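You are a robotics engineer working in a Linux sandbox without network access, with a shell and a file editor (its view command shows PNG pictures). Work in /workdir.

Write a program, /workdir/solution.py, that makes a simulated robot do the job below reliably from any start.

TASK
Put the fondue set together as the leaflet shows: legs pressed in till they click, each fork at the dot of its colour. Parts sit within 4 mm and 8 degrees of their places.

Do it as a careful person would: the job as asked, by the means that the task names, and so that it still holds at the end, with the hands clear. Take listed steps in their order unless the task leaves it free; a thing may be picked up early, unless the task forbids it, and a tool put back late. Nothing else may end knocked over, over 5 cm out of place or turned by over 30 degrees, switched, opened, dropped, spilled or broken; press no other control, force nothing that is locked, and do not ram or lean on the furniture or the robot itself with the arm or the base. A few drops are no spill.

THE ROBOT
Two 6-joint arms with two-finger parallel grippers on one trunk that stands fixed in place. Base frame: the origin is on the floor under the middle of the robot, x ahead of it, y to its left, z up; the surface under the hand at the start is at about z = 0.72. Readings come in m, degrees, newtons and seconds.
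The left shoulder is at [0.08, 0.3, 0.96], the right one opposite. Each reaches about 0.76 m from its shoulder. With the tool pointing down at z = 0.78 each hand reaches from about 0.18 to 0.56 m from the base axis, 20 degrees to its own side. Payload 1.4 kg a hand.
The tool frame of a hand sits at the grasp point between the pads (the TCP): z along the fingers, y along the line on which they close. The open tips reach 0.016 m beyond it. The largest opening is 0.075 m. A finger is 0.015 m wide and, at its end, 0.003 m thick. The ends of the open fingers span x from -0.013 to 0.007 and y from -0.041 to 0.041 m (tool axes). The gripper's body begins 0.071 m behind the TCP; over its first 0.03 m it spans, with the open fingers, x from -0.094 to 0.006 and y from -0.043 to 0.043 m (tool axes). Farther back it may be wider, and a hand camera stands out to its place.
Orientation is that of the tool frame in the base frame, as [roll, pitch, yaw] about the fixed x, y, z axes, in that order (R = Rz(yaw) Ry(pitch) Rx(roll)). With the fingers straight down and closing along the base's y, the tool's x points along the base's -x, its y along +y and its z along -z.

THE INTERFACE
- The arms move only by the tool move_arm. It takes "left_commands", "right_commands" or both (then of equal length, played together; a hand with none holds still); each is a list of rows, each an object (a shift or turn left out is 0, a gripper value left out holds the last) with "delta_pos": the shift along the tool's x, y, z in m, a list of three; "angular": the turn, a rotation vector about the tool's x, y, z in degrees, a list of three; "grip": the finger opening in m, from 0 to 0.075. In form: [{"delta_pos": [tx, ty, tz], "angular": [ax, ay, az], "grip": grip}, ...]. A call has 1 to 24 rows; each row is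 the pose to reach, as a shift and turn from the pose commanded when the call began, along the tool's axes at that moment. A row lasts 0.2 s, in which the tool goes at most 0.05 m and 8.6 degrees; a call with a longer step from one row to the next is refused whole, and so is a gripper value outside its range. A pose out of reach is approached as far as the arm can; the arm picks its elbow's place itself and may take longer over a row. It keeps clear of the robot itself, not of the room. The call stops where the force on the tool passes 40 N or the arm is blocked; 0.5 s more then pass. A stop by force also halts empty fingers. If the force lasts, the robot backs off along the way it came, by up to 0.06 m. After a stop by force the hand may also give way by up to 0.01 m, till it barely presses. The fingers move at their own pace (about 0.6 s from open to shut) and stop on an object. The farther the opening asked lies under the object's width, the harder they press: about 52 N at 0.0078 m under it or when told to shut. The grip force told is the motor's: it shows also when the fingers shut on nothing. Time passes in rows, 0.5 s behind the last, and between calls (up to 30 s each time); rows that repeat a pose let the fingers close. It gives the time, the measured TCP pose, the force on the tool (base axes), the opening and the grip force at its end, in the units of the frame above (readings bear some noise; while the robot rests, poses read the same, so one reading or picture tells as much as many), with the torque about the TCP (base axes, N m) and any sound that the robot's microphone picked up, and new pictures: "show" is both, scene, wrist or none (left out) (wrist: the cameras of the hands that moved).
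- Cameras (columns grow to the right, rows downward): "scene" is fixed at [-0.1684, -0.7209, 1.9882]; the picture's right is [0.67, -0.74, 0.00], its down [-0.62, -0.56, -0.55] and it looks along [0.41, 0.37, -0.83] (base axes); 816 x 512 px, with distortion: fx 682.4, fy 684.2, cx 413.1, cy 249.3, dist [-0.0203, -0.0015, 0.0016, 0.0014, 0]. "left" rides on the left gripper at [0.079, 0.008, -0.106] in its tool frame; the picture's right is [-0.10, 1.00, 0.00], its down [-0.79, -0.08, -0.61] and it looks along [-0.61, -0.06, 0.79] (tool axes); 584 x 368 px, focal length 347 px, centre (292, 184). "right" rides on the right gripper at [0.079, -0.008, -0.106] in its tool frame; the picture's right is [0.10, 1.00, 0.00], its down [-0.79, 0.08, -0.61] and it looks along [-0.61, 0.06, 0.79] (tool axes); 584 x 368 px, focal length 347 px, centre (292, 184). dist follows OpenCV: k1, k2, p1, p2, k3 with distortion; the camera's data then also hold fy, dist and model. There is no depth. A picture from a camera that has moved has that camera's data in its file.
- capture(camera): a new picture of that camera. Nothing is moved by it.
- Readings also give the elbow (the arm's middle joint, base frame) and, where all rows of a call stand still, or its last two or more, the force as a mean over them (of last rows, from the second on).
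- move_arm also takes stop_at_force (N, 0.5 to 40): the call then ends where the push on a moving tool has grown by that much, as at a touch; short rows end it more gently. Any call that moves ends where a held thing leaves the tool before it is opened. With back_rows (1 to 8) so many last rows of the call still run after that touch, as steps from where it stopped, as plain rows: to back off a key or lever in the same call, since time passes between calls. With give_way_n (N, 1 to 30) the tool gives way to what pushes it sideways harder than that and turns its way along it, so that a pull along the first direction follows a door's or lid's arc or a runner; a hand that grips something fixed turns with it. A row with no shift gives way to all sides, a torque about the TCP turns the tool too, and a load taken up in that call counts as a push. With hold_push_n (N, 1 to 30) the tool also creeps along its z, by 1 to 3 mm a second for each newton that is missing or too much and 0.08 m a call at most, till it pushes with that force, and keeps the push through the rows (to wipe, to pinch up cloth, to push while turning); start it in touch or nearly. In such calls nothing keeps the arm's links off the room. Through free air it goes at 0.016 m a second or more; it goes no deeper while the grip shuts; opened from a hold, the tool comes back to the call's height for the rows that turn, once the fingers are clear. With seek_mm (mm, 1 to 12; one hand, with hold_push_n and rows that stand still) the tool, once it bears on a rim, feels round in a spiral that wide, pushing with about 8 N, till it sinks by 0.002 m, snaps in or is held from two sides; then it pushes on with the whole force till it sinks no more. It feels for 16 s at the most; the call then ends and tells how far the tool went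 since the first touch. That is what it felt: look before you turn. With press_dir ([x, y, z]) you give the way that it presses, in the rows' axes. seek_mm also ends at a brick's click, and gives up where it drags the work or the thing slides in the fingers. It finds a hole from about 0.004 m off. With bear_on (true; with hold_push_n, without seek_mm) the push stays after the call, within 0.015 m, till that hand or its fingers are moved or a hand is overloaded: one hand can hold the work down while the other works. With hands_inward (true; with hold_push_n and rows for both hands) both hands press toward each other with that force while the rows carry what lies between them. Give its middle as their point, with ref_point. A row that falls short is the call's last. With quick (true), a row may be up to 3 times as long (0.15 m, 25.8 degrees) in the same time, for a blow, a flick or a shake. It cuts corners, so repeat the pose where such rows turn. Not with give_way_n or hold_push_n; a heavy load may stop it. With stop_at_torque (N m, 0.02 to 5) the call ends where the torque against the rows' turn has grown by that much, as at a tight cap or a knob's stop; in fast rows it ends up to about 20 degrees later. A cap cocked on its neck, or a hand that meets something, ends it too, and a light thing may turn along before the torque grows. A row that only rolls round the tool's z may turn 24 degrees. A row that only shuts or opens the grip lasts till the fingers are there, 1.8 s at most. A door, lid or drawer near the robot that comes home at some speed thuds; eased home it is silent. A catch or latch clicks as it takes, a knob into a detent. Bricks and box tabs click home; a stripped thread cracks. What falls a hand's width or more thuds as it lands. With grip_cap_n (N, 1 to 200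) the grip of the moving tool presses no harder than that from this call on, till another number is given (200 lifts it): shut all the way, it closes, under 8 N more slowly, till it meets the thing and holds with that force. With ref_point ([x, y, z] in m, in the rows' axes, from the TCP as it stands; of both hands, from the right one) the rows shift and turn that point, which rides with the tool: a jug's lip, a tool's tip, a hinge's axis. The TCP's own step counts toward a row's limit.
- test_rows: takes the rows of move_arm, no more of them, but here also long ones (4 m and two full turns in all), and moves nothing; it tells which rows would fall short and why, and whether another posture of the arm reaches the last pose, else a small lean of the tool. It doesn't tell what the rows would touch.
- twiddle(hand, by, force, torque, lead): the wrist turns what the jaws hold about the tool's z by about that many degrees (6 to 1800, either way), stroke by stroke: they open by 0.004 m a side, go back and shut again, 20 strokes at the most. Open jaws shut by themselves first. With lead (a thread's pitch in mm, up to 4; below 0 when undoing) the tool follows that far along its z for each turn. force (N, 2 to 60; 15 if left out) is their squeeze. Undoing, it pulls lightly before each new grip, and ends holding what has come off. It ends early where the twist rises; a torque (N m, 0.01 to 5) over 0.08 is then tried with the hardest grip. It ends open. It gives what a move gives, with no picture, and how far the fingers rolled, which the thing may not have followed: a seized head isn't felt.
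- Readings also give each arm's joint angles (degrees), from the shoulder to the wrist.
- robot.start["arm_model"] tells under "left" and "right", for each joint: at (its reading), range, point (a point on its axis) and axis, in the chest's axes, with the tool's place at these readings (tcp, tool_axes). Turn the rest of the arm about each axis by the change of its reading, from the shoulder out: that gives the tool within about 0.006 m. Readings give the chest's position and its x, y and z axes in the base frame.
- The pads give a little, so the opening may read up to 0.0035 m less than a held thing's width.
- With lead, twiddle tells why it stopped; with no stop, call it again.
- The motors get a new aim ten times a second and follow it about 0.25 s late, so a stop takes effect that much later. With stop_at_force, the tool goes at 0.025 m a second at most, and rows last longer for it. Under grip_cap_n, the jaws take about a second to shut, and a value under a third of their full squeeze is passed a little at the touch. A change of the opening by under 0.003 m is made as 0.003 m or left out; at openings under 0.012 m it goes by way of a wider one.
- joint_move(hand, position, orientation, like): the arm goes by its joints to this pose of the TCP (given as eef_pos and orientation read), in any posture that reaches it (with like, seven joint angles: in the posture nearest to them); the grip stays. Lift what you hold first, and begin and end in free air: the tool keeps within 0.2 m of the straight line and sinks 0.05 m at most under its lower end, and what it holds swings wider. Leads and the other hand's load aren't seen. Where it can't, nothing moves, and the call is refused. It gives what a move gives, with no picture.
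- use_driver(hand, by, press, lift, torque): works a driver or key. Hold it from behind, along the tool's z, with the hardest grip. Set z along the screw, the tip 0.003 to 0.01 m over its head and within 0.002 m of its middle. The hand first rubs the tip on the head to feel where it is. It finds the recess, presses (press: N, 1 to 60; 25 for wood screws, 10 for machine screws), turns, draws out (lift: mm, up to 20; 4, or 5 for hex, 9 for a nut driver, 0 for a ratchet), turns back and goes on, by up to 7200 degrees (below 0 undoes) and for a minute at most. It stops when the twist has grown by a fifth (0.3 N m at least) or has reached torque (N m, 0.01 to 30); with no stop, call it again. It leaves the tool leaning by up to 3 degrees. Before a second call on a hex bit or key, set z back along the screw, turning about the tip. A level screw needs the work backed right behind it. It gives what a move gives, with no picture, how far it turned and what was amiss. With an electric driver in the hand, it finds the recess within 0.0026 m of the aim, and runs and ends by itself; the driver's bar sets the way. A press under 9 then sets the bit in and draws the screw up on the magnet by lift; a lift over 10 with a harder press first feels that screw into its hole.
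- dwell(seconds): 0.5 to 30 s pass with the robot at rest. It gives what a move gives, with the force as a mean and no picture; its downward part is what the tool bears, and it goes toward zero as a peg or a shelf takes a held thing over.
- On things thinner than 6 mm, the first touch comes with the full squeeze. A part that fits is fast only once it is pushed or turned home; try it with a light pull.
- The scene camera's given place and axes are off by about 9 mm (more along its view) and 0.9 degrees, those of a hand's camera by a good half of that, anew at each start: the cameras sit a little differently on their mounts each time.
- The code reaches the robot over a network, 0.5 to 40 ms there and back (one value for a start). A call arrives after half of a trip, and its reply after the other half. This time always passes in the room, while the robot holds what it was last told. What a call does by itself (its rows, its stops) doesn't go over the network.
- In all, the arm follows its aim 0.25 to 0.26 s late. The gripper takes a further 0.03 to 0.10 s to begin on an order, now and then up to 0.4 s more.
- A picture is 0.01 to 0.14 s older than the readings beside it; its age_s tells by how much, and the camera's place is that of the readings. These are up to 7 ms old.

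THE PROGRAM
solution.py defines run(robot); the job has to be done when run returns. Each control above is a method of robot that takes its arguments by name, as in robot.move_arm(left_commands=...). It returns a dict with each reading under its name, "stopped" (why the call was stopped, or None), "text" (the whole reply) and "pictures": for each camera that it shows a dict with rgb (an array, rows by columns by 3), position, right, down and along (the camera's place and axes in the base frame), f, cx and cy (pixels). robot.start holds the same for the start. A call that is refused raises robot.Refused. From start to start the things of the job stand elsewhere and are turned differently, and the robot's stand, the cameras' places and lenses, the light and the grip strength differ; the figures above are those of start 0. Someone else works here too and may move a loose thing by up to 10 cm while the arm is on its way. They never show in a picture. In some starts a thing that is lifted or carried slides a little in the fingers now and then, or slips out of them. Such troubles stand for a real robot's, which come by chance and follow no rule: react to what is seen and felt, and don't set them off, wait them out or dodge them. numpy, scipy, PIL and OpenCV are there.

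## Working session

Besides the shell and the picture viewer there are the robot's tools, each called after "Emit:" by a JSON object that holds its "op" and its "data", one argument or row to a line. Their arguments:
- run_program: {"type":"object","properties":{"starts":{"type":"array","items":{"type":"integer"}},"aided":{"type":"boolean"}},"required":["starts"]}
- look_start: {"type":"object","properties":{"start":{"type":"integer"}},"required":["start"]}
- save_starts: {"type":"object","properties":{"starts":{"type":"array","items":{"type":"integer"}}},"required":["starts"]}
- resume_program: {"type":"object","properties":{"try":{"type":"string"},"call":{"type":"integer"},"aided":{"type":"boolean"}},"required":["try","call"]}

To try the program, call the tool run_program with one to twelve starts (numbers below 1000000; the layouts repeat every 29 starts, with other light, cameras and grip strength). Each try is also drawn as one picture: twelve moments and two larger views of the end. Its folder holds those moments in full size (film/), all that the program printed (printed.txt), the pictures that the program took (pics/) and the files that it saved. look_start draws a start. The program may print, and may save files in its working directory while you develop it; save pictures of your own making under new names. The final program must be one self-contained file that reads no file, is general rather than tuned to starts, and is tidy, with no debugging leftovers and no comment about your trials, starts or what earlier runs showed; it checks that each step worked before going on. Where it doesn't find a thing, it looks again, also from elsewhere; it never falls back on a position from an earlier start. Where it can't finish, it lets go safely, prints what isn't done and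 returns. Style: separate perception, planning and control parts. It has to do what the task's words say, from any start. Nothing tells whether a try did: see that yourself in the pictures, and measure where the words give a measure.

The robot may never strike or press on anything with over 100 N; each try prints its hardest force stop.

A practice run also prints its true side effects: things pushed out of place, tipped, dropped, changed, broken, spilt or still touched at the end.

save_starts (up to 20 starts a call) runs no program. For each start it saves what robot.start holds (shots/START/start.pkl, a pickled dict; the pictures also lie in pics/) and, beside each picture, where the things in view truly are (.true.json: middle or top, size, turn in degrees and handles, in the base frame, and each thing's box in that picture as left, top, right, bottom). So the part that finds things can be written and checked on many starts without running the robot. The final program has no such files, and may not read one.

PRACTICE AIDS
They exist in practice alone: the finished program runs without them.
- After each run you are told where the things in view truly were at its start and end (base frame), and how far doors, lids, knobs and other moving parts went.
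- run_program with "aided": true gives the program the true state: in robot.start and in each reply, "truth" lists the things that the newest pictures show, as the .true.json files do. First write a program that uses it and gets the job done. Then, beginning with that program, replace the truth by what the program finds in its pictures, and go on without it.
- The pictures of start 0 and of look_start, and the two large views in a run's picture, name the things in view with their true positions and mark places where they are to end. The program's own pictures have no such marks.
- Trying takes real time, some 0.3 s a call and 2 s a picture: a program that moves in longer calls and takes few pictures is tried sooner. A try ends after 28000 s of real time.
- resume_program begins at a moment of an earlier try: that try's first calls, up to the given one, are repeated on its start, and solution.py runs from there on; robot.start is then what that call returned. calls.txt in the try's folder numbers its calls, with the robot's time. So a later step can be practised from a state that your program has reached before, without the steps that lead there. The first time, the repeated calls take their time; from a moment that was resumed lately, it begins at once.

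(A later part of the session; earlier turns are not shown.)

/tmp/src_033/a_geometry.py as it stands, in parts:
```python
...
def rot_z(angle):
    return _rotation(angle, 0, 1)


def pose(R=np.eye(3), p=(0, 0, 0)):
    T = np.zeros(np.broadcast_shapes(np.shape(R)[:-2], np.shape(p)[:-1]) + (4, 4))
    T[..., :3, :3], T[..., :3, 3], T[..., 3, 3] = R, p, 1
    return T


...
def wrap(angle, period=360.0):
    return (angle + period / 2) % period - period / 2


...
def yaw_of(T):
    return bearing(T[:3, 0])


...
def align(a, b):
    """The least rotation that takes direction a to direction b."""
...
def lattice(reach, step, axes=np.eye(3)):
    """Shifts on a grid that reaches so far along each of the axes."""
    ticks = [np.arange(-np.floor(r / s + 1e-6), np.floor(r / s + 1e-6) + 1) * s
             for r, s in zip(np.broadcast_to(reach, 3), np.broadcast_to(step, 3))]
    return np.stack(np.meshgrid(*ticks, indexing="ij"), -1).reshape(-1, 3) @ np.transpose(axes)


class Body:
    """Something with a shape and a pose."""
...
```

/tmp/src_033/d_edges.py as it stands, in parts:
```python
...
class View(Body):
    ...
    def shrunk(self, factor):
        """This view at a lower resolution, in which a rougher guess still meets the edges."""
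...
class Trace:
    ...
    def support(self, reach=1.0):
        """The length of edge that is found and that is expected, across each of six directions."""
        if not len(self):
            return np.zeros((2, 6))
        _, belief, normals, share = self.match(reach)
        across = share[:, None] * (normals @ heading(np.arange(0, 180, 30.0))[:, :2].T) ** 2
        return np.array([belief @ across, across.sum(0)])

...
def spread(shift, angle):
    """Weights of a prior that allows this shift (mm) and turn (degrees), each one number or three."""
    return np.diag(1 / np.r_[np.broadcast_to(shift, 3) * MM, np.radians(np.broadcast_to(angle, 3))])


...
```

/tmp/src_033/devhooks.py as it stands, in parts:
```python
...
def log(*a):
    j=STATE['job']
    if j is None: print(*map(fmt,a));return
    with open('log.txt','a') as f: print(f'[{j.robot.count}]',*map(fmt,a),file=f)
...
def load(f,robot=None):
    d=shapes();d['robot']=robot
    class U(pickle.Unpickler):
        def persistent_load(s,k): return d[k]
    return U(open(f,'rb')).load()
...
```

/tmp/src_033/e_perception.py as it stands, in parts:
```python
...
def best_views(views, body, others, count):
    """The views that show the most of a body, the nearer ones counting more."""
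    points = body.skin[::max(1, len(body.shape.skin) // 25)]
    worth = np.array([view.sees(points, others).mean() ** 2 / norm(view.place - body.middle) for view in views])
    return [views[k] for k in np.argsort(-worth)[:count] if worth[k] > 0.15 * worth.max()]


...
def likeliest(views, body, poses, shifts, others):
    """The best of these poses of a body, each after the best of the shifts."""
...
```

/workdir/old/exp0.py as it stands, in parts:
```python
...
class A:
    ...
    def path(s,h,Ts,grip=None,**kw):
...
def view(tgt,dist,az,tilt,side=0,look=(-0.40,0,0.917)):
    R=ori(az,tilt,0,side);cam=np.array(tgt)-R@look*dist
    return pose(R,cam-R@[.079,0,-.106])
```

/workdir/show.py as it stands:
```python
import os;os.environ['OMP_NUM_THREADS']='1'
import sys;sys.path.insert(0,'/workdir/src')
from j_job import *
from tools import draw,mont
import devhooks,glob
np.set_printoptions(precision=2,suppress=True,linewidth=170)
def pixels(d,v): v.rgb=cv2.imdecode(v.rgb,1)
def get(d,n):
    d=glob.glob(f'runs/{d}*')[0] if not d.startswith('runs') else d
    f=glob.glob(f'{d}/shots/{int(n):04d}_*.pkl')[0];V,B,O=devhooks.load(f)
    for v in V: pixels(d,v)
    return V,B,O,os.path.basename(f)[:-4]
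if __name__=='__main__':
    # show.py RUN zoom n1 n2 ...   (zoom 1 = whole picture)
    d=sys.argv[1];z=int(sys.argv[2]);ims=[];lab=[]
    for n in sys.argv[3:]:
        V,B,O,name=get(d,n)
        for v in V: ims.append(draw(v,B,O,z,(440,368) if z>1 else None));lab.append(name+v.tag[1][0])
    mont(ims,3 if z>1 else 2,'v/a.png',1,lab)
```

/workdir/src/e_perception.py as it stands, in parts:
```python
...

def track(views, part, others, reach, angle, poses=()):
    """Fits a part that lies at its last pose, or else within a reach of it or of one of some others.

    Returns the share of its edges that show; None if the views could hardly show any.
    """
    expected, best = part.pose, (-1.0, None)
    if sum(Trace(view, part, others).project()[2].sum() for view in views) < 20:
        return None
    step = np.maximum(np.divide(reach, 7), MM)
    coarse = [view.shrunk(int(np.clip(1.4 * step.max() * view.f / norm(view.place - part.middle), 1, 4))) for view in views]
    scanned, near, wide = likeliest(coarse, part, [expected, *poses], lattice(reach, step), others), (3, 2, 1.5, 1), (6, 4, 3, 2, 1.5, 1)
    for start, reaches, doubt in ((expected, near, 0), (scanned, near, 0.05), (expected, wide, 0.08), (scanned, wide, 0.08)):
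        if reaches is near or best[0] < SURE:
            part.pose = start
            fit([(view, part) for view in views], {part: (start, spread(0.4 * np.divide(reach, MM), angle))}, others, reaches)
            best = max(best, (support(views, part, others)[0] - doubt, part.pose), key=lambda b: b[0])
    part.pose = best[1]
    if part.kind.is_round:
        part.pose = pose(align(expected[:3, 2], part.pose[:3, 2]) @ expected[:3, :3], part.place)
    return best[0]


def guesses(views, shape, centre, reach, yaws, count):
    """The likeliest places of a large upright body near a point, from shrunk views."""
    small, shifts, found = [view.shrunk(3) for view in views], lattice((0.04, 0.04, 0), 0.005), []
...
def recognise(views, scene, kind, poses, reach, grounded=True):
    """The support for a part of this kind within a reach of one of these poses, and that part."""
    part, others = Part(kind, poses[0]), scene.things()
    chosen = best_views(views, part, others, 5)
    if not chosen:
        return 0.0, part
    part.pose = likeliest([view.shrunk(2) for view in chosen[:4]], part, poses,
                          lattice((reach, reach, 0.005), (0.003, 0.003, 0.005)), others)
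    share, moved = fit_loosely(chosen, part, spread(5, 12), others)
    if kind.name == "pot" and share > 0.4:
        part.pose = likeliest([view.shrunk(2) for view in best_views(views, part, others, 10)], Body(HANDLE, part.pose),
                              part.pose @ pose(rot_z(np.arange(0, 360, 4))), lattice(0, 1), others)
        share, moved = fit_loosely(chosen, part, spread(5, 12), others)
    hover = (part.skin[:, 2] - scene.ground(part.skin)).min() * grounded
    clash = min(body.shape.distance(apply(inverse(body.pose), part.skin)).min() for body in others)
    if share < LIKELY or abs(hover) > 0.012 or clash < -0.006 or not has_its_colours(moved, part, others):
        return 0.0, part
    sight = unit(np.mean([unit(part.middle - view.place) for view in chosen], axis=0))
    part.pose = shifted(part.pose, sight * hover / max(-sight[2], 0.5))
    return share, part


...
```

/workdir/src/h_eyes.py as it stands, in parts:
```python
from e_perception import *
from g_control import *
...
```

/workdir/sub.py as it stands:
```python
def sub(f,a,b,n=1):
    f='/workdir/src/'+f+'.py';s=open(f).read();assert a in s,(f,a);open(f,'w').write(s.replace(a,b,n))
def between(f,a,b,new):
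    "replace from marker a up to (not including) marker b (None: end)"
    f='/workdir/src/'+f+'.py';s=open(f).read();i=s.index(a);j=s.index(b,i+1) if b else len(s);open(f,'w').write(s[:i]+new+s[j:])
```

View /workdir/v/a.png

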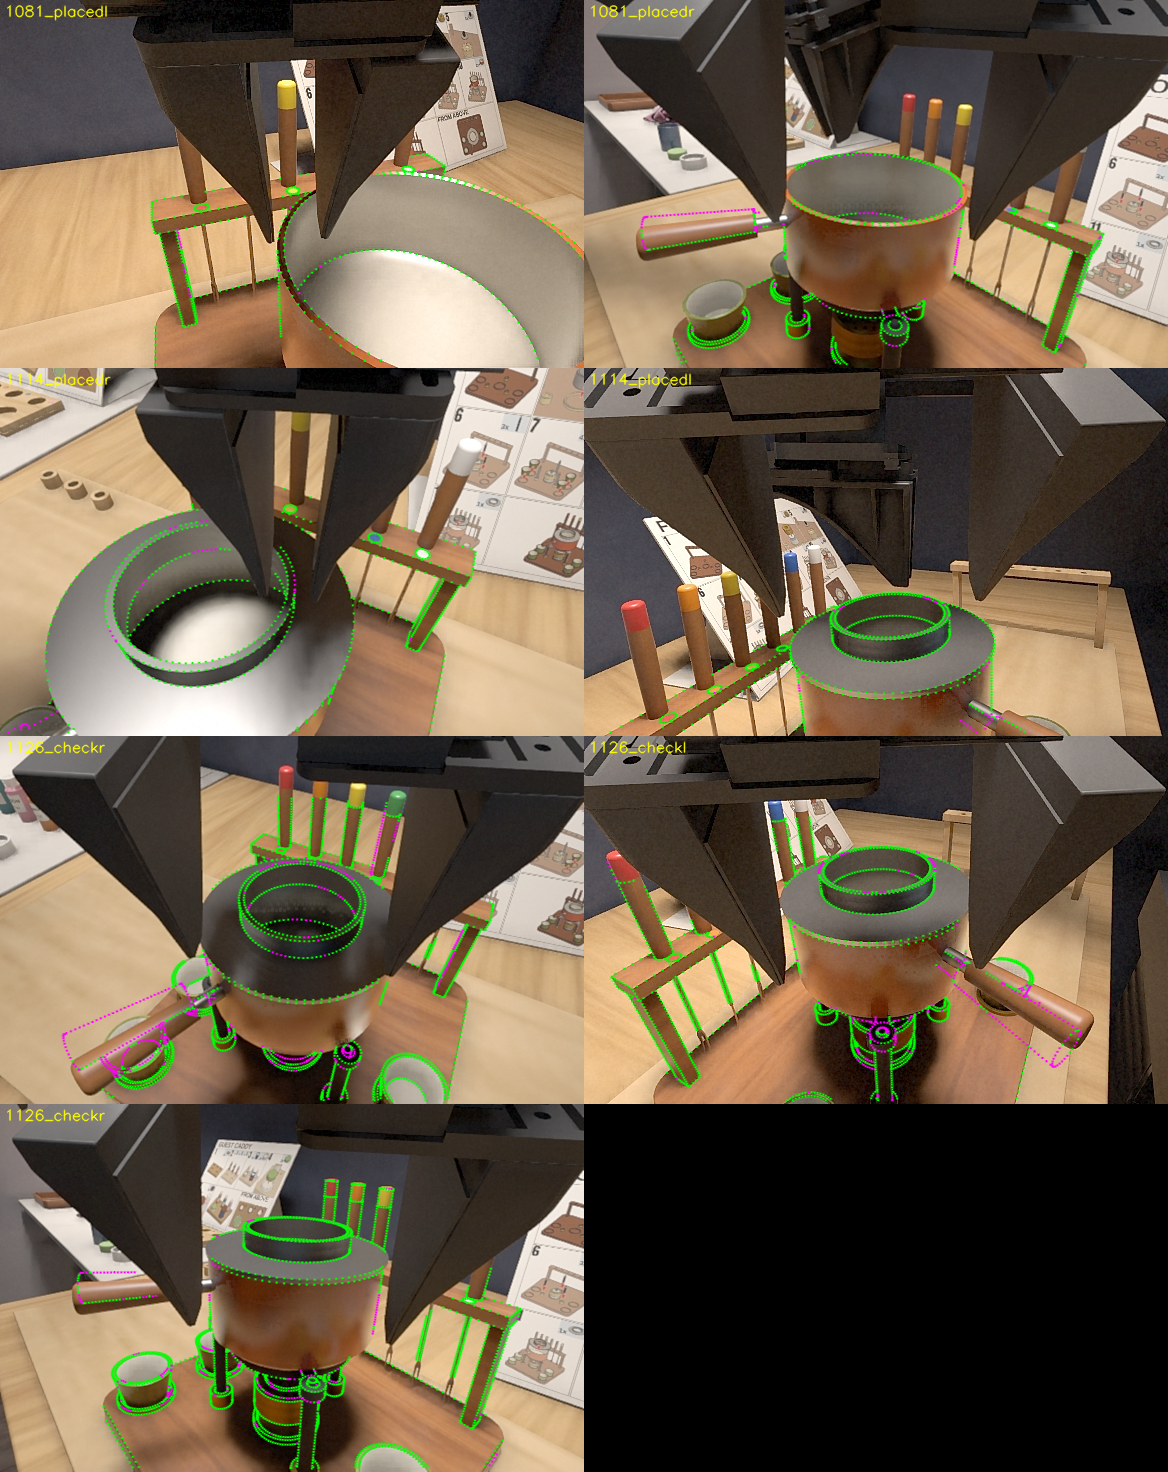

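```bash
cd /workdir; cat ck.py; ls runs/033_start185 | head -30; cat src/d_edges.py
```

```text
from show import *
class R: count=0
def job(d,n):
    j=devhooks.load(glob.glob(f'runs/{d}*/ck_{n}.pkl')[0],R())[0];return j
def gaps(j,a,tool=None):
    r=j.room(a);t=a.tool if tool is None else tool
    out=[(round(Room([b],-9).clearance(a.side,t[None],a.gap)[0]*1000),b.name) for b in r.bodies];return [o for o in out if o[0]<25]
calls.txt
ck_1007.pkl
ck_1042.pkl
ck_1082.pkl
ck_1115.pkl
ck_128.pkl
ck_146.pkl
ck_189.pkl
ck_196.pkl
ck_233.pkl
ck_278.pkl
ck_320.pkl
ck_364.pkl
ck_403.pkl
ck_441.pkl
ck_475.pkl
ck_48.pkl
ck_510.pkl
ck_573.pkl
ck_636.pkl
ck_699.pkl
ck_830.pkl
ck_87.pkl
ck_927.pkl
film
film.png
log.txt
pics
printed.txt
raw.txt
from a_geometry import *

# =============================================================================
# Perception: fitting shapes to the edges in pictures
# =============================================================================

EDGE_STRENGTH = 0.045     # relative brightness change per pixel at which an edge counts half
SLOPE_UNIT = 1 / 8192
DIRECTIONS = 12


class View(Body):
    """One picture, with the camera's pose and the bodies that may block its sight."""

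    def __init__(self, picture, T, screens=(), wood=np.zeros(3)):
        super().__init__(None, T, "camera")
        self.rgb = np.ascontiguousarray(picture["rgb"])
        self.f = picture["f"]
        self.centre = np.array([picture["cx"], picture["cy"]]) - 0.5
        self.size = np.array(self.rgb.shape[1::-1])
        self.screens = list(screens)      # (shape, pose in the camera's frame, margin)
        self.wood = wood                  # the tint that the table has for this camera
        self.kept = {}                    # what has been worked out from the picture, shared with copies

    def shrunk(self, factor):
        """This view at a lower resolution, in which a rougher guess still meets the edges."""
        if factor not in self.kept:
            rgb = cv2.resize(self.rgb, None, fx=1 / factor, fy=1 / factor, interpolation=cv2.INTER_AREA)
            cx, cy = (self.centre + 0.5) / factor
            self.kept[factor] = View({"rgb": rgb, "f": self.f / factor, "cx": cx, "cy": cy}, self.pose, self.screens)
        self.kept[factor].pose, self.kept[factor].wood = self.pose, self.wood
        return self.kept[factor]

    @property
    def slopes(self):
        """Relative gradients along x and y of the brightness and of two colour contrasts."""
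        if "slopes" not in self.kept:
            image = cv2.GaussianBlur(self.rgb.astype(np.float32), (0, 0), 0.7)
            level = cv2.GaussianBlur(image, (0, 0), 3) + 14
            mix = np.array([[1 / 3, 1 / 3, 1 / 3], [0.8, 0, -0.8], [-0.75, 1.5, -0.75]], np.float32)
            self.kept["slopes"] = [cv2.transform(cv2.Sobel(image, -1, *order) / (8 * SLOPE_UNIT * level), mix)
                                   .astype(np.int16) for order in ((1, 0), (0, 1))]
        return self.kept["slopes"]

    @property
    def energy(self):
        """One map for each edge direction: high near such an edge, about zero in clutter."""
        if "energy" not in self.kept:
            gx, gy = (slope * np.float32(SLOPE_UNIT) for slope in self.slopes)
            xx, xy, yy = (gx * gx).sum(2), (gx * gy).sum(2), (gy * gy).sum(2)
            total = xx + yy + 1e-12
            strength = total / (total + EDGE_STRENGTH ** 2)
            maps = []
            for angle in np.pi * np.arange(DIRECTIONS) / DIRECTIONS:
                c, s = np.float32(np.cos(angle)), np.float32(np.sin(angle))
                part = ((c * c * xx + 2 * c * s * xy + s * s * yy) / total) ** 2
                maps.append(cv2.GaussianBlur(part * part * strength, (0, 0), 1.3))
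            maps = np.array(maps)
            self.kept["energy"] = np.pad(np.round(120 * (maps - maps.mean(0))).astype(np.int8), ((0, 0), (1, 1), (1, 1)))
        return self.kept["energy"]

    def project(self, points):
        """Pixels and depths of points in the world."""
        p = (np.asarray(points) - self.pose[:3, 3]) @ self.pose[:3, :3]
        depth = np.maximum(p[..., 2], 1e-3)
        return self.centre + self.f * p[..., :2] / depth[..., None], depth

    def inside(self, pixels, border=3):
        return np.all((pixels > border) & (pixels < self.size - 1 - border), axis=-1)

    def sees(self, points, bodies=()):
        """Which world points are in the picture, and hidden neither by a hand nor by the bodies."""
        pixels, depth = self.project(points)
        seen = self.inside(pixels) & (depth > 0.02)
        blockers = [(Body(shape, self.pose @ T), margin) for shape, T, margin in self.screens]
        rays = unit(points - self.place)
        for body, margin in blockers + [(body, -0.3 * MM) for body in bodies]:
            middle, radius = body.middle - self.place, body.shape.radius + 2 * MM
            near = seen & (rays @ middle > (np.sqrt(middle @ middle - radius ** 2) if norm(middle) > radius else -np.inf))
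            if near.any():
                back = inverse(body.pose)
                seen[near] = ~body.shape.hides(apply(back, self.place), apply(back, points[near]), margin)
        return seen

    def tints(self, points):
        """How much redder than blue, greener than purple and brighter than the table these points look."""
        columns, rows = np.clip(np.round(self.project(points)[0]).astype(int), 0, self.size - 1).T
        red, green, blue = np.log(self.rgb[rows, columns].T + 4.0)
        return np.c_[red - blue, green - (red + blue) / 2, (red + green + blue) / 3] - self.wood


def sample(image, pixels):
    return cv2.remap(image, pixels.astype(np.float32), None, cv2.INTER_LINEAR, borderMode=cv2.BORDER_REPLICATE)


class Trace:
    """The edge points of one body that one view should show."""

    def __init__(self, view, body, others=(), keep=None):
        self.view, self.body = view, body
        points, tangents, spacing = body.shape.outline(apply(inverse(body.pose), view.pose[:3, 3]))
        seen = np.ones(len(points), bool) if keep is None else keep(points)
        seen[seen] = view.sees(apply(body.pose, points[seen]), [body, *(b for b in others if b is not body)])
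        self.points, self.tangents, self.spacing = points[seen], tangents[seen], spacing[seen]
        pixels, _, share = self.project()
        cells = np.unique((pixels // 4) @ (1, 1000), return_inverse=True)[1]
        self.spacing = self.spacing / np.maximum(np.bincount(cells, share)[cells] / 1.9, 1)     # edges that coincide count once

    def __len__(self):
        return len(self.points)

    def project(self):
        """Pixels, normals in the picture, and each point's share of the edge (1 for 3 pixels)."""
        world = apply(self.body.pose, self.points)
        pixels = self.view.project(world)[0]
        along = self.view.project(world + self.tangents @ self.body.pose[:3, :3].T * 1e-4)[0] - pixels
        share = np.minimum(norm(along, axis=1) * self.spacing / 3e-4, 1.5)
        along = unit(along)
        return pixels, np.c_[-along[:, 1], along[:, 0]], share * self.view.inside(pixels)

    def match(self, reach):
        """For each point: how far off along its normal an edge lies, and how well that is supported."""
        pixels, normals, share = self.project()
        stride = 0.5 if reach < 2.5 else 1.0
        steps = np.arange(-np.ceil(2.5 * reach + 1), np.ceil(2.5 * reach + 1) + 0.1, stride)
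        line = pixels[:, None] + steps[:, None] * normals[:, None]
        across, change = np.c_[normals[:, 1], -normals[:, 0]][:, None], 0
        gx, gy = self.view.slopes
        for k in (-1.2, 0, 1.2):
            at = line + k * across
            change = change + sample(gx, at) * normals[:, None, :1] + sample(gy, at) * normals[:, None, 1:]
        size = norm(change, axis=2) * (SLOPE_UNIT / 3)
        before, here, after = size[:, :-2], size[:, 1:-1], size[:, 2:]
        bend = np.minimum(before - 2 * here + after, -1e-9)
        offsets = steps[1:-1] + stride * np.clip(0.5 * (before - after) / bend, -1, 1)
        strength = (here > before) * (here >= after) * here ** 2 / (here ** 2 + EDGE_STRENGTH ** 2)
        belief = strength * np.exp(-0.5 * (offsets / reach) ** 2)
        odds = belief ** 2
        offset = (odds * offsets).sum(1) / (odds.sum(1) + 1e-12)
        return offset, belief.max(1), normals, share

    def support(self, reach=1.0):
        """The length of edge that is found and that is expected, across each of six directions."""
        if not len(self):
            return np.zeros((2, 6))
        _, belief, normals, share = self.match(reach)
        across = share[:, None] * (normals @ heading(np.arange(0, 180, 30.0))[:, :2].T) ** 2
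        return np.array([belief @ across, across.sum(0)])

    def scan(self, shifts, most=120):
        """The edge energy that the body would collect after each of these shifts in the world."""
        _, normals, share = self.project()
        pick = slice(None, None, max(1, len(self) // most))
        bins = np.round(np.arctan2(normals[pick, 1], normals[pick, 0]) / np.pi * DIRECTIONS).astype(int) % DIRECTIONS
        view = self.view
        points = ((apply(self.body.pose, self.points[pick]) - view.pose[:3, 3]) @ view.pose[:3, :3]).astype(np.float32)
        x, y, z = (points[:, k] + (shifts @ view.pose[:3, k]).astype(np.float32)[:, None] for k in range(3))
        scale = np.float32(view.f) / np.maximum(z, np.float32(0.01))
        u, v = (np.clip(w * scale + np.float32(c + 1.5), 0, n + 1).astype(np.int32)
                for w, c, n in zip((x, y), view.centre, view.size))
        return view.energy[bins, v, u] @ share[pick].astype(np.float32) * (share.sum() / (120 * share[pick].sum() + 1e-9))

    def equations(self, reach):
        """Weighted offsets and how they change with a step of the body and of the camera."""
        offset, belief, normals, share = self.match(reach)
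        view, world = self.view, apply(self.body.pose, self.points)
        p = (world - view.pose[:3, 3]) @ view.pose[:3, :3]
        local = np.c_[normals, -(normals * p[:, :2]).sum(1) / p[:, 2]] * (view.f / p[:, 2:])
        g = local @ view.pose[:3, :3].T
        weight = np.sqrt(share * belief) / (0.6 + 0.7 * reach)
        of_body = np.c_[g, np.cross(world - self.body.pose[:3, 3], g)]
        of_camera = -np.c_[g, np.cross(world - view.pose[:3, 3], g)]
        return offset * weight, of_body * weight[:, None], of_camera * weight[:, None]


def spread(shift, angle):
    """Weights of a prior that allows this shift (mm) and turn (degrees), each one number or three."""
    return np.diag(1 / np.r_[np.broadcast_to(shift, 3) * MM, np.radians(np.broadcast_to(angle, 3))])


def fit(pairs, priors, others=(), reaches=(4, 2.5, 1.5, 1, 1)):
    """Moves the bodies and cameras that have a prior till the edges of (view, body) pairs match.

    priors maps each of them to (expected pose, weights). Returns each one's covariance.
    """
    slot = {body: slice(6 * i, 6 * i + 6) for i, body in enumerate(priors)}
    for n, reach in enumerate(reaches):
        if n in (0, len(reaches) // 2):
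            traces = [t for t in (Trace(*pair[:2], others, *pair[2:]) for pair in pairs) if len(t)]
        for _ in range(2):
            H, b = np.zeros((6 * len(slot),) * 2), np.zeros(6 * len(slot))
            for body, (expected, weights) in priors.items():
                H[slot[body], slot[body]] += weights.T @ weights
                b[slot[body]] += weights.T @ weights @ step_between(body.pose, expected)
            for trace in traces:
                offset, *slopes = trace.equations(reach)
                parts = [(slot[k], J) for k, J in zip((trace.body, trace.view), slopes) if k in slot]
                for i, J in parts:
                    b[i] += J.T @ offset
                    for j, K in parts:
                        H[i, j] += J.T @ K
            step = np.linalg.solve(H, b)
            for body, i in slot.items():
                body.pose = nudged(body.pose, step[i])
    covariance = np.linalg.inv(H)
    return {body: covariance[i, i] for body, i in slot.items()}
```

```bash
cd /workdir; cat > t35.py <<'E'
from show import *
import re
for d in sorted(glob.glob('runs/03[23]_*')):
    L=open(d+'/log.txt').read()
    m=[int(x) for x in re.findall(r'\[(\d+)\] ==== pot',L)];e=[int(x) for x in re.findall(r'\[(\d+)\] PLACED pot',L)]
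    if not e: continue
    print(d)
    for f in sorted(glob.glob(d+'/shots/*.pkl')):
        n=int(os.path.basename(f)[:4])
        if not (m[0]<=n<=e[-1] or 'check' in f): continue
        V,B,O=devhooks.load(f)
        P=[b for b in B if b.name=='pot']
        if not P: continue
        for v in V: pixels(d,v)
        pot=P[0];T=pot.pose;ang=np.arange(-14,15,2.)
        S=np.array([support(V,Body(HANDLE,T@pose(rot_z(a))),O) for a in ang])
        k=S[:,0].argmax()
        print('  ',os.path.basename(f)[:-4],len(V),'now %.2f len %d'%(S[7,0],S[7,1]),'best %+d %.2f len %d'%(ang[k],*S[k]),np.round(S[:,0]*10).astype(int))
E
python3 t35.py
```

```text
runs/032_start150
   0991_inspect 1 now 0.90 len 6 best +0 0.90 len 6 [1 1 2 2 2 2 2 9 3 4 1 0 2 0 0]
   0994_inspect 1 now 0.80 len 18 best +0 0.80 len 18 [1 2 2 2 2 2 2 8 3 1 2 2 2 2 1]
   0998_measure 1 now 0.23 len 27 best +8 0.37 len 11 [1 1 1 1 1 1 1 2 2 2 1 4 2 2 1]
   1004_measure 2 now 0.50 len 132 best -2 0.50 len 69 [2 2 2 2 2 2 5 5 3 3 2 3 2 1 1]
   1007_measure 2 now 0.57 len 122 best +0 0.57 len 122 [2 2 1 2 1 3 5 6 3 3 1 2 1 0 1]
   1014_measure 2 now 0.52 len 142 best -2 0.55 len 76 [2 2 2 2 2 2 6 5 4 2 3 2 1 1 1]
   1019_placed 2 now 0.37 len 111 best -2 0.74 len 52 [3 2 3 2 2 2 7 4 4 2 1 1 0 1 1]
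   1066_check 3 now 0.23 len 313 best -4 0.24 len 167 [1 2 2 1 1 2 2 2 1 1 1 1 1 1 1]
runs/032_start155
   1535_inspect 1 now 0.00 len 0 best -14 0.00 len 0 [0 0 0 0 0 0 0 0 0 0 0 0 0 0 0]
   1538_inspect 1 now 0.43 len 1 best +0 0.43 len 1 [1 0 0 0 1 1 1 4 0 0 0 0 0 0 0]
   1542_measure 1 now 0.79 len 4 best +0 0.79 len 4 [0 0 1 0 0 0 0 8 1 0 0 0 0 0 0]
   1548_measure 2 now 0.32 len 77 best -2 0.57 len 31 [3 2 2 3 3 2 6 3 3 2 1 3 2 2 2]
   1551_measure 2 now 0.39 len 78 best +2 0.42 len 78 [1 1 1 1 2 3 4 4 4 4 3 3 2 1 1]
   1558_measure 2 now 0.40 len 99 best +0 0.40 len 99 [1 2 1 2 2 1 4 4 3 2 2 2 1 1 2]
   1563_placed 2 now 0.39 len 92 best -2 0.66 len 42 [2 3 3 4 2 1 7 4 4 2 4 2 1 2 2]
   1619_check 3 now 0.34 len 295 best +0 0.34 len 295 [1 1 1 1 1 1 1 3 2 1 2 1 1 1 1]
runs/032_start156
   1108_inspect 1 now 0.00 len 0 best -14 0.00 len 0 [0 0 0 0 0 0 0 0 0 0 0 0 0 0 0]
   1111_inspect 1 now 0.00 len 0 best -14 0.00 len 0 [0 0 0 0 0 0 0 0 0 0 0 0 0 0 0]
   1115_measure 1 now 0.00 len 0 best -14 0.00 len 0 [0 0 0 0 0 0 0 0 0 0 0 0 0 0 0]
   1121_measure 2 now 0.32 len 85 best +0 0.32 len 85 [1 1 1 0 1 2 3 3 1 1 1 0 1 1 1]
   1128_measure 2 now 0.35 len 94 best +0 0.35 len 94 [1 2 2 3 2 2 4 4 1 1 2 1 1 1 1]
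   1135_measure 2 now 0.39 len 102 best +0 0.39 len 102 [2 1 1 1 1 1 2 4 1 1 2 1 1 1 1]
   1140_placed 2 now 0.40 len 104 best +0 0.40 len 104 [2 1 1 1 1 1 2 4 1 1 2 1 1 1 1]
runs/033_start165
   0922_inspect 1 now 0.86 len 64 best +0 0.86 len 64 [0 0 0 0 0 0 0 9 2 2 1 2 2 1 1]
   0925_inspect 1 now 0.86 len 101 best +0 0.86 len 101 [0 0 0 0 0 0 0 9 1 1 1 1 1 2 1]
   0929_measure 1 now 0.85 len 104 best +0 0.85 len 104 [0 0 0 0 0 0 0 9 1 1 1 1 1 1 0]
   0936_measure 2 now 0.86 len 166 best +0 0.86 len 166 [1 1 1 1 1 1 2 9 4 2 1 1 2 1 1]
   0942_measure 2 now 0.82 len 172 best +0 0.82 len 172 [1 1 1 1 1 1 2 8 4 2 2 2 2 2 1]
   0949_measure 2 now 0.83 len 186 best +0 0.83 len 186 [1 2 2 2 2 2 3 8 4 3 2 2 1 1 1]
   0954_placed 2 now 0.85 len 135 best +0 0.85 len 135 [2 2 2 2 2 3 5 8 4 3 2 2 2 2 2]
   1024_check 3 now 0.52 len 314 best +0 0.52 len 314 [1 1 1 1 1 1 1 5 2 2 1 1 1 1 1]
runs/033_start167
   1132_inspect 1 now 0.56 len 6 best +0 0.56 len 6 [0 1 1 1 1 1 3 6 3 0 0 0 2 0 0]
   1135_inspect 1 now 0.50 len 15 best +0 0.50 len 15 [1 1 1 1 1 0 3 5 1 1 1 2 1 1 1]
   1139_measure 1 now 0.79 len 21 best +0 0.79 len 21 [0 0 0 1 1 1 1 8 0 1 0 3 0 1 0]
   1145_measure 2 now 0.79 len 112 best +0 0.79 len 112 [2 2 3 4 2 1 3 8 3 3 2 2 1 1 1]
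   1152_measure 2 now 0.74 len 121 best +0 0.74 len 121 [1 2 2 2 2 2 3 7 4 3 1 2 1 1 1]
   1156_measure 2 now 0.77 len 127 best +0 0.77 len 127 [2 2 2 2 2 1 3 8 3 3 1 2 1 1 1]
   1161_placed 2 now 0.68 len 104 best +0 0.68 len 104 [2 2 2 2 1 1 3 7 3 4 2 1 1 1 1]
   1210_check 3 now 0.62 len 307 best +0 0.62 len 307 [1 1 1 1 1 1 1 6 2 2 2 1 1 1 1]
runs/033_start172
   0877_inspect 1 now 0.00 len 0 best +4 0.17 len 1 [0 0 0 0 0 0 0 0 0 2 1 1 1 1 1]
   0880_inspect 1 now 0.71 len 6 best +0 0.71 len 6 [0 0 0 0 0 0 0 7 1 1 0 2 1 1 1]
   0884_measure 1 now 0.75 len 10 best +0 0.75 len 10 [0 1 1 5 0 1 1 8 1 1 1 1 1 1 1]
   0890_measure 2 now 0.80 len 62 best +0 0.80 len 62 [2 2 2 2 3 4 6 8 6 4 4 4 3 2 1]
   0896_measure 2 now 0.77 len 72 best +0 0.77 len 72 [1 1 1 1 2 3 5 8 6 4 3 3 2 3 3]
   0903_measure 2 now 0.76 len 77 best +0 0.76 len 77 [3 3 4 6 6 6 6 8 5 4 3 3 3 2 2]
   0908_placed 2 now 0.74 len 66 best +0 0.74 len 66 [4 4 5 7 7 7 6 7 6 5 4 4 3 3 3]
   0958_check 3 now 0.55 len 278 best +0 0.55 len 278 [1 1 1 1 1 1 1 6 2 2 2 2 1 1 1]
runs/033_start185
   1047_inspect 1 now 0.00 len 0 best -14 0.00 len 0 [0 0 0 0 0 0 0 0 0 0 0 0 0 0 0]
   1050_inspect 1 now 0.00 len 0 best -14 0.00 len 0 [0 0 0 0 0 0 0 0 0 0 0 0 0 0 0]
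   1052_inspect 1 now 0.00 len 0 best -14 0.00 len 0 [0 0 0 0 0 0 0 0 0 0 0 0 0 0 0]
   1056_measure 1 now 0.00 len 0 best -14 0.03 len 1 [0 0 0 0 0 0 0 0 0 0 0 0 0 0 0]
   1062_measure 2 now 0.28 len 73 best +6 0.46 len 81 [2 1 1 1 2 0 0 3 0 2 5 1 3 3 1]
   1069_measure 2 now 0.33 len 93 best +6 0.50 len 99 [1 2 3 3 3 3 2 3 1 1 5 2 1 2 1]
   1076_measure 2 now 0.28 len 98 best +4 0.40 len 101 [2 2 2 1 1 1 0 3 2 4 3 3 2 2 1]
   1081_placed 2 now 0.27 len 98 best +8 0.39 len 112 [2 1 1 1 0 0 0 3 1 3 3 4 2 2 1]
   1126_check 3 now 0.19 len 308 best +6 0.40 len 213 [1 1 1 1 1 1 1 2 1 2 4 3 3 2 3]
runs/033_start189
   0865_inspect 1 now 0.00 len 0 best +4 0.02 len 1 [0 0 0 0 0 0 0 0 0 0 0 0 0 0 0]
   0868_inspect 1 now 0.94 len 5 best +0 0.94 len 5 [0 0 3 1 0 1 0 9 0 0 0 0 0 9 0]
   0874_measure 1 now 0.99 len 2 best +0 0.99 len 2 [ 0  0  1  0  2  0  0 10  0  0  0  0  0  0  0]
   0880_measure 2 now 0.73 len 92 best +0 0.73 len 92 [1 1 1 1 2 2 2 7 1 2 1 0 0 1 0]
   0887_measure 2 now 0.74 len 110 best +0 0.74 len 110 [2 2 2 2 1 1 1 7 1 2 2 1 0 1 1]
   0892_measure 2 now 0.76 len 107 best +0 0.76 len 107 [1 1 1 0 0 0 1 8 1 2 2 1 1 1 1]
   0897_placed 2 now 0.78 len 103 best +0 0.78 len 103 [1 1 1 0 0 0 1 8 1 1 2 1 1 1 1]
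   0952_check 3 now 0.37 len 273 best +0 0.37 len 273 [1 1 1 1 1 1 1 4 2 1 1 2 2 1 1]
runs/033_start192
   0995_inspect 1 now 0.81 len 5 best +0 0.81 len 5 [1 1 1 1 1 2 3 8 4 6 0 0 0 0 0]
   0997_inspect 1 now 0.00 len 0 best -14 0.00 len 0 [0 0 0 0 0 0 0 0 0 0 0 0 0 0 0]
   1001_measure 1 now 0.00 len 0 best -14 0.00 len 0 [0 0 0 0 0 0 0 0 0 0 0 0 0 0 0]
   1004_measure 1 now 0.00 len 0 best -14 0.00 len 0 [0 0 0 0 0 0 0 0 0 0 0 0 0 0 0]
   1010_inspect 1 now 0.72 len 16 best +0 0.72 len 16 [1 1 1 1 1 1 1 7 6 5 3 3 0 0 0]
   1015_inspect 1 now 0.00 len 0 best -6 0.11 len 3 [1 1 0 0 1 1 0 0 0 0 0 0 0 0 0]
   1019_inspect 1 now 0.36 len 6 best +10 0.69 len 1 [1 1 1 1 0 0 1 4 6 0 0 0 7 0 0]
   1023_measure 1 now 0.29 len 12 best +4 0.44 len 4 [0 0 0 0 0 0 0 3 4 4 0 1 2 1 0]
   1029_measure 2 now 0.50 len 77 best +0 0.50 len 77 [1 1 0 0 0 0 2 5 3 3 1 3 2 1 1]
   1035_measure 2 now 0.51 len 78 best +0 0.51 len 78 [1 1 0 0 0 1 2 5 3 4 3 3 2 1 1]
   1040_measure 2 now 0.46 len 88 best +0 0.46 len 88 [1 1 1 1 1 1 3 5 2 4 1 2 1 0 0]
   1045_placed 2 now 0.64 len 79 best +0 0.64 len 79 [2 1 1 3 1 1 2 6 2 3 1 1 0 0 0]
   1093_check 3 now 0.41 len 294 best +0 0.41 len 294 [1 1 1 1 1 1 1 4 2 2 2 1 1 1 1]
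```

```bash
cd /workdir; cat > t36.py <<'E'
from show import *
import re
def th(views,pot,others,turns,k,z):
    handle=Body(HANDLE,pot.pose)
    if support(views,handle,others)[1]>30:
        best=likeliest([v.shrunk(k) if k>1 else v for v in views],handle,pot.pose@pose(rot_z(turns)),lattice((0,0,z),MM),others)
        return pose(best[:3,:3],pot.place)
    return pot.pose
for d in sorted(glob.glob('runs/03[0123]_*')):
    L=open(d+'/log.txt').read()
    m=[int(x) for x in re.findall(r'\[(\d+)\] ==== pot',L)];e=[int(x) for x in re.findall(r'\[(\d+)\] PLACED pot',L)]
    if not e: continue
    print(d)
    for f in sorted(glob.glob(d+'/shots/*.pkl')):
        n=int(os.path.basename(f)[:4])
        if not (m[0]<=n<=e[-1] or 'check' in f): continue
        V,B,O=devhooks.load(f)
        P=[b for b in B if b.name=='pot']
        if not P or len(V)<2: continue
        for v in V: pixels(d,v)
        pot=P[0];T=pot.pose;pot.shape=KINDS['pot'].shape;out=''
        for k,z in ((2,0),(2,0.002),(1,0.002)):
            pot.pose=T
            pot.pose=th(V,pot,O,np.arange(-12,13,1.5),k,z);a=wrap(yaw_of(pot.pose)-yaw_of(T))
            fit([(v,pot) for v in V],{pot:(pot.pose,spread(2,2))},O,(2,1.5,1,1))
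            out+=' | %+5.1f -> %+5.1f  %.2f %.2f'%(a,wrap(yaw_of(pot.pose)-yaw_of(T)),support(V,Body(HANDLE,pot.pose),O)[0],support(V,pot,O)[0])
        print('  ',os.path.basename(f)[:-4].ljust(13),out)
E
python3 t36.py
```

```text
runs/030_start117
   1308_measure   |  +0.0 ->  +0.0  0.67 0.65 |  +0.0 ->  +0.0  0.67 0.65 |  +0.0 ->  +0.0  0.67 0.65
   1315_measure   |  +0.0 ->  +0.1  0.66 0.66 |  +0.0 ->  +0.1  0.66 0.66 |  +0.0 ->  +0.1  0.66 0.66
   1319_measure   |  +0.0 ->  +0.1  0.60 0.66 |  +0.0 ->  +0.1  0.60 0.66 |  +0.0 ->  +0.1  0.60 0.66
   1324_placed    |  +0.0 ->  +0.0  0.64 0.69 |  +0.0 ->  +0.0  0.64 0.69 |  +0.0 ->  +0.0  0.64 0.69
   1382_check     |  +0.0 ->  +0.9  0.58 0.56 |  +0.0 ->  +0.9  0.58 0.56 |  +0.0 ->  +0.9  0.58 0.56
runs/030_start118
   1299_measure   |  +0.0 ->  -0.1  0.51 0.61 |  +0.0 ->  -0.1  0.51 0.61 |  +0.0 ->  -0.1  0.51 0.61
   1302_measure   |  +0.0 ->  -0.2  0.56 0.62 |  +0.0 ->  -0.2  0.56 0.62 |  +0.0 ->  -0.2  0.56 0.62
   1309_measure   |  +0.0 ->  -0.1  0.54 0.59 |  +0.0 ->  -0.1  0.54 0.59 |  +0.0 ->  -0.1  0.54 0.59
   1314_placed    |  +0.0 ->  -1.4  0.35 0.64 |  +0.0 ->  -1.4  0.35 0.64 |  +0.0 ->  -1.4  0.35 0.64
   1357_check     |  +0.0 ->  -0.0  0.66 0.62 |  +0.0 ->  -0.0  0.66 0.62 |  +0.0 ->  -0.0  0.66 0.62
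runs/030_start135
   1038_measure   |  +0.0 ->  -0.9  0.62 0.65 |  +0.0 ->  -0.9  0.62 0.65 |  +0.0 ->  -0.9  0.62 0.65
   1042_measure   |  +0.0 ->  -1.2  0.29 0.51 |  +0.0 ->  -1.2  0.29 0.51 |  +0.0 ->  -1.2  0.29 0.51
   1049_measure   |  +0.0 ->  -1.1  0.27 0.55 |  +0.0 ->  -1.1  0.27 0.55 |  +0.0 ->  -1.1  0.27 0.55
   1061_measure   |  +0.0 ->  -1.4  0.76 0.49 |  +0.0 ->  -1.4  0.76 0.49 |  +0.0 ->  -1.4  0.76 0.49
   1069_measure   |  +0.0 ->  -1.5  0.72 0.51 |  +0.0 ->  -1.5  0.72 0.51 |  +0.0 ->  -1.5  0.72 0.51
   1085_measure   |  +0.0 ->  -1.5  0.69 0.50 |  +0.0 ->  -1.5  0.69 0.50 |  +0.0 ->  -1.5  0.69 0.50
   1091_measure   |  +0.0 ->  -2.1  0.54 0.52 |  +0.0 ->  -2.1  0.54 0.52 |  +0.0 ->  -2.1  0.54 0.52
   1095_measure   |  +0.0 ->  -1.6  0.73 0.53 |  +0.0 ->  -1.6  0.73 0.53 |  +0.0 ->  -1.6  0.73 0.53
   1105_measure   |  +0.0 ->  -1.5  0.81 0.50 |  +0.0 ->  -1.5  0.81 0.50 |  +0.0 ->  -1.5  0.81 0.50
   1110_placed    |  +0.0 ->  +0.0  0.35 0.53 |  +0.0 ->  +0.0  0.35 0.53 |  +0.0 ->  +0.0  0.35 0.53
   1218_check     |  +0.0 ->  -1.1  0.67 0.60 |  +0.0 ->  -1.1  0.67 0.60 |  +0.0 ->  -1.1  0.67 0.60
runs/031_start124
   1021_measure   |  +1.5 ->  -0.3  0.58 0.66 |  +0.0 ->  -0.4  0.59 0.66 |  +0.0 ->  -0.4  0.59 0.66
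   1024_measure   |  +1.5 ->  -0.0  0.84 0.73 |  +0.0 ->  -0.1  0.84 0.73 |  +0.0 ->  -0.1  0.84 0.73
   1031_measure   |  +0.0 ->  -0.6  0.85 0.78 |  +0.0 ->  -0.6  0.85 0.78 |  +0.0 ->  -0.6  0.85 0.78
   1036_placed    |  +0.0 ->  -0.1  0.63 0.61 |  +0.0 ->  -0.1  0.63 0.61 |  +0.0 ->  -0.1  0.63 0.61
   1083_check     |  +0.0 ->  +0.9  0.59 0.60 |  +0.0 ->  +0.9  0.59 0.60 |  +0.0 ->  +0.9  0.59 0.60
runs/031_start137
   0994_measure   |  +0.0 ->  -1.6  0.66 0.66 |  +0.0 ->  -1.6  0.66 0.66 |  +0.0 ->  -1.6  0.66 0.66
   0997_measure   |  +0.0 ->  -1.1  0.76 0.69 |  +0.0 ->  -1.1  0.76 0.69 |  +0.0 ->  -1.1  0.76 0.69
   1004_measure   |  +0.0 ->  -2.7  0.59 0.62 |  +1.5 ->  +1.0  0.50 0.66 |  +0.0 ->  -2.7  0.59 0.62
   1009_placed    |  +0.0 ->  -0.7  0.45 0.59 |  +0.0 ->  -0.7  0.45 0.59 |  +0.0 ->  -0.7  0.45 0.59
   1061_check     |  +0.0 ->  -0.1  0.54 0.55 |  +0.0 ->  -0.1  0.54 0.55 |  +0.0 ->  -0.1  0.54 0.55
runs/031_start142
   0936_measure   |  +0.0 ->  -0.2  0.61 0.72 |  +0.0 ->  -0.2  0.61 0.72 |  +0.0 ->  -0.2  0.61 0.72
   0939_measure   |  +0.0 ->  -0.2  0.51 0.67 |  +0.0 ->  -0.2  0.51 0.67 |  +0.0 ->  -0.2  0.51 0.67
   0946_measure   |  +0.0 ->  -0.2  0.51 0.67 |  +0.0 ->  -0.2  0.51 0.67 |  +0.0 ->  -0.2  0.51 0.67
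   0952_measure   |  +0.0 ->  -0.2  0.52 0.65 |  +0.0 ->  -0.2  0.52 0.65 |  +0.0 ->  -0.2  0.52 0.65
   0957_placed    |  +0.0 ->  -1.4  0.49 0.62 |  +0.0 ->  -1.4  0.49 0.62 |  +0.0 ->  -1.4  0.49 0.62
   1028_check     |  +0.0 ->  +0.3  0.58 0.56 |  +0.0 ->  +0.3  0.58 0.56 |  +0.0 ->  +0.3  0.58 0.56
runs/032_start150
   1004_measure   |  +0.0 ->  -0.0  0.73 0.67 |  +0.0 ->  -0.0  0.73 0.67 |  +0.0 ->  -0.0  0.73 0.67
   1007_measure   |  +0.0 ->  -0.3  0.69 0.63 |  +0.0 ->  -0.3  0.69 0.63 |  +0.0 ->  -0.3  0.69 0.63
   1014_measure   |  +0.0 ->  -0.3  0.66 0.60 |  +0.0 ->  -0.3  0.66 0.60 |  +0.0 ->  -0.3  0.66 0.60
   1019_placed    |  +0.0 ->  -1.9  0.82 0.58 |  +0.0 ->  -1.9  0.82 0.58 |  +0.0 ->  -1.9  0.82 0.58
   1066_check     |  -3.0 ->  -2.9  0.53 0.51 |  -3.0 ->  -2.9  0.53 0.51 |  -3.0 ->  -2.9  0.53 0.51
runs/032_start155
   1548_measure   | +12.0 -> +13.3  0.29 0.48 | +12.0 -> +13.3  0.29 0.48 |  +0.0 ->  -0.5  0.71 0.56
   1551_measure   |  +0.0 ->  -0.7  0.70 0.57 |  +0.0 ->  -0.7  0.70 0.57 |  +0.0 ->  -0.7  0.70 0.57
   1558_measure   |  +0.0 ->  -0.4  0.74 0.59 |  +0.0 ->  -0.4  0.74 0.59 |  +0.0 ->  -0.4  0.74 0.59
   1563_placed    |  +0.0 ->  -2.3  0.63 0.61 |  +0.0 ->  -2.3  0.63 0.61 |  +0.0 ->  -2.3  0.63 0.61
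   1619_check     |  +0.0 ->  -0.4  0.59 0.55 |  +0.0 ->  -0.4  0.59 0.55 |  +0.0 ->  -0.4  0.59 0.55
runs/032_start156
   1121_measure   |  +0.0 ->  -1.6  0.47 0.63 |  +0.0 ->  -1.6  0.47 0.63 |  +0.0 ->  -1.6  0.47 0.63
   1128_measure   |  +0.0 ->  -1.5  0.70 0.64 |  +0.0 ->  -1.5  0.70 0.64 |  +0.0 ->  -1.5  0.70 0.64
   1135_measure   |  +0.0 ->  -1.5  0.64 0.65 |  +0.0 ->  -1.5  0.64 0.65 |  +0.0 ->  -1.5  0.64 0.65
   1140_placed    |  +0.0 ->  -1.6  0.61 0.65 |  +0.0 ->  -1.6  0.61 0.65 |  +0.0 ->  -1.6  0.61 0.65
runs/033_start165
   0936_measure   |  +0.0 ->  -0.0  0.86 0.79 |  +0.0 ->  -0.0  0.86 0.79 |  +0.0 ->  -0.0  0.86 0.79
   0942_measure   |  +0.0 ->  +0.0  0.82 0.75 |  +0.0 ->  +0.0  0.82 0.75 |  +0.0 ->  +0.0  0.82 0.75
   0949_measure   |  +0.0 ->  -0.0  0.83 0.77 |  +0.0 ->  -0.0  0.83 0.77 |  +0.0 ->  -0.0  0.83 0.77
   0954_placed    |  +0.0 ->  -0.0  0.85 0.69 |  +0.0 ->  -0.0  0.85 0.69 |  +0.0 ->  -0.0  0.85 0.69
   1024_check     |  +0.0 ->  +0.1  0.51 0.57 |  +0.0 ->  +0.1  0.51 0.57 |  +0.0 ->  +0.1  0.51 0.57
runs/033_start167
   1145_measure   |  +0.0 ->  -0.0  0.78 0.69 |  +0.0 ->  -0.0  0.78 0.69 |  +0.0 ->  -0.0  0.78 0.69
   1152_measure   |  +0.0 ->  -0.0  0.74 0.67 |  +0.0 ->  -0.0  0.74 0.67 |  +0.0 ->  -0.0  0.74 0.67
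   1156_measure   |  +0.0 ->  -0.0  0.77 0.69 |  +0.0 ->  -0.0  0.77 0.69 |  +0.0 ->  -0.0  0.77 0.69
   1161_placed    |  +0.0 ->  +0.1  0.68 0.68 |  +3.0 ->  +0.6  0.72 0.69 |  +0.0 ->  +0.1  0.68 0.68
   1210_check     |  +0.0 ->  -0.4  0.68 0.63 |  +0.0 ->  -0.4  0.68 0.63 |  +0.0 ->  -0.4  0.68 0.63
runs/033_start172
   0890_measure   |  +0.0 ->  +0.0  0.80 0.76 |  +0.0 ->  +0.0  0.80 0.76 |  +0.0 ->  +0.0  0.80 0.76
   0896_measure   |  +0.0 ->  -0.0  0.77 0.74 |  +0.0 ->  -0.0  0.77 0.74 |  +0.0 ->  -0.0  0.77 0.74
   0903_measure   |  +0.0 ->  +0.0  0.76 0.72 |  +0.0 ->  +0.0  0.76 0.72 |  +0.0 ->  +0.0  0.76 0.72
   0908_placed    |  +1.5 ->  +0.1  0.74 0.70 |  +1.5 ->  +0.1  0.74 0.70 |  +0.0 ->  -0.0  0.74 0.70
   0958_check     |  +0.0 ->  +0.3  0.68 0.61 |  +0.0 ->  +0.3  0.68 0.61 |  +0.0 ->  +0.3  0.68 0.61
runs/033_start185
   1062_measure   |  +6.0 ->  +6.4  0.56 0.64 |  +7.5 ->  +6.5  0.57 0.64 |  +7.5 ->  +6.5  0.57 0.64
   1069_measure   |  +6.0 ->  +5.7  0.57 0.69 |  +6.0 ->  +5.7  0.57 0.69 |  +4.5 ->  +5.6  0.57 0.69
   1076_measure   |  +4.5 ->  +4.9  0.59 0.68 |  +6.0 ->  +4.9  0.59 0.68 |  +6.0 ->  +4.9  0.59 0.68
   1081_placed    |  +4.5 ->  +5.1  0.64 0.69 |  +6.0 ->  +5.1  0.64 0.68 |  +6.0 ->  +5.1  0.64 0.68
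   1126_check     |  +6.0 ->  +6.4  0.47 0.48 |  +6.0 ->  +6.4  0.47 0.48 |  +6.0 ->  +6.4  0.47 0.48
runs/033_start189
   0880_measure   |  +0.0 ->  -0.0  0.72 0.71 |  +0.0 ->  -0.0  0.72 0.71 |  +0.0 ->  -0.0  0.72 0.71
   0887_measure   |  +0.0 ->  +0.0  0.74 0.75 |  +0.0 ->  +0.0  0.74 0.75 |  +0.0 ->  +0.0  0.74 0.75
   0892_measure   |  +0.0 ->  +0.0  0.76 0.76 |  +0.0 ->  +0.0  0.76 0.76 |  +0.0 ->  +0.0  0.76 0.76
   0897_placed    |  +0.0 ->  -0.0  0.78 0.73 |  +0.0 ->  -0.0  0.78 0.73 |  +0.0 ->  -0.0  0.78 0.73
   0952_check     |  +0.0 ->  -0.4  0.57 0.57 |  +0.0 ->  -0.4  0.57 0.57 |  +0.0 ->  -0.4  0.57 0.57
runs/033_start192
   1029_measure   | +12.0 -> +11.0  0.20 0.54 | +12.0 -> +11.0  0.20 0.54 |  +3.0 ->  +2.1  0.69 0.57
   1035_measure   |  +0.0 ->  -0.0  0.51 0.62 |  +4.5 ->  +4.5  0.40 0.61 |  +3.0 ->  +2.1  0.60 0.60
   1040_measure   |  +0.0 ->  -0.0  0.47 0.61 |  +0.0 ->  -0.0  0.47 0.61 |  +3.0 ->  +1.3  0.71 0.63
   1045_placed    |  +0.0 ->  -1.2  0.55 0.58 |  +0.0 ->  -1.2  0.55 0.58 |  +0.0 ->  -1.2  0.55 0.58
   1093_check     |  +0.0 ->  -0.5  0.51 0.53 |  +0.0 ->  -0.5  0.51 0.53 |  +0.0 ->  -0.5  0.51 0.53
```

```bash
cd /workdir; python3 - <<'E'
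from sub import sub
sub('e_perception','''def track(views, part, others, reach, angle, poses=()):''','''def turn_to_handle(views, pot, others, turns):
    """Turns a pot by the one of these angles at which the views show its handle best."""
    best = likeliest(views, Body(HANDLE, pot.pose), pot.pose @ pose(rot_z(turns)), lattice((0, 0, 0.002), MM), others)
    pot.pose = pose(best[:3, :3], pot.place)


def track(views, part, others, reach, angle, poses=()):''')
sub('e_perception','''        part.pose = pose(align(expected[:3, 2], part.pose[:3, 2]) @ expected[:3, :3], part.place)
    return best[0]''','''        part.pose = pose(align(expected[:3, 2], part.pose[:3, 2]) @ expected[:3, :3], part.place)
    elif part.name == "pot" and support(views, Body(HANDLE, part.pose), others)[1] > 30:
        turn_to_handle(views, part, others, np.arange(-12, 13, 1.5))
        fit([(view, part) for view in views], {part: (part.pose, spread(2, 2))}, others, near)
        return support(views, part, others)[0]
    return best[0]''')
sub('e_perception','''        part.pose = likeliest([view.shrunk(2) for view in best_views(views, part, others, 10)], Body(HANDLE, part.pose),
                              part.pose @ pose(rot_z(np.arange(0, 360, 4))), lattice(0, 1), others)
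''','''        turn_to_handle([view.shrunk(2) for view in best_views(views, part, others, 10)], part, others, np.arange(0, 360, 4))
''')
E
grep -n 'passed its limit\|blocked' runs/033_start189/raw.txt | cut -c1-300; grep -n 'passed its limit\|blocked' runs/033_start189/calls.txt | cut -c1-200 | head
```

```text
173:250 move_arm {} [('l', 1)] stopped in row 1 (left hand): the force on the tool passed its limit at 44 N (the readings are from after the stop); the commanded pose is now the measured one | t: 396.4 ; left_eef_pos: [0.4168, -0.0529, 0.7955] ; left_force: [-3.3, 2.6, -0.6] ; left_mean force: [-3.6
```

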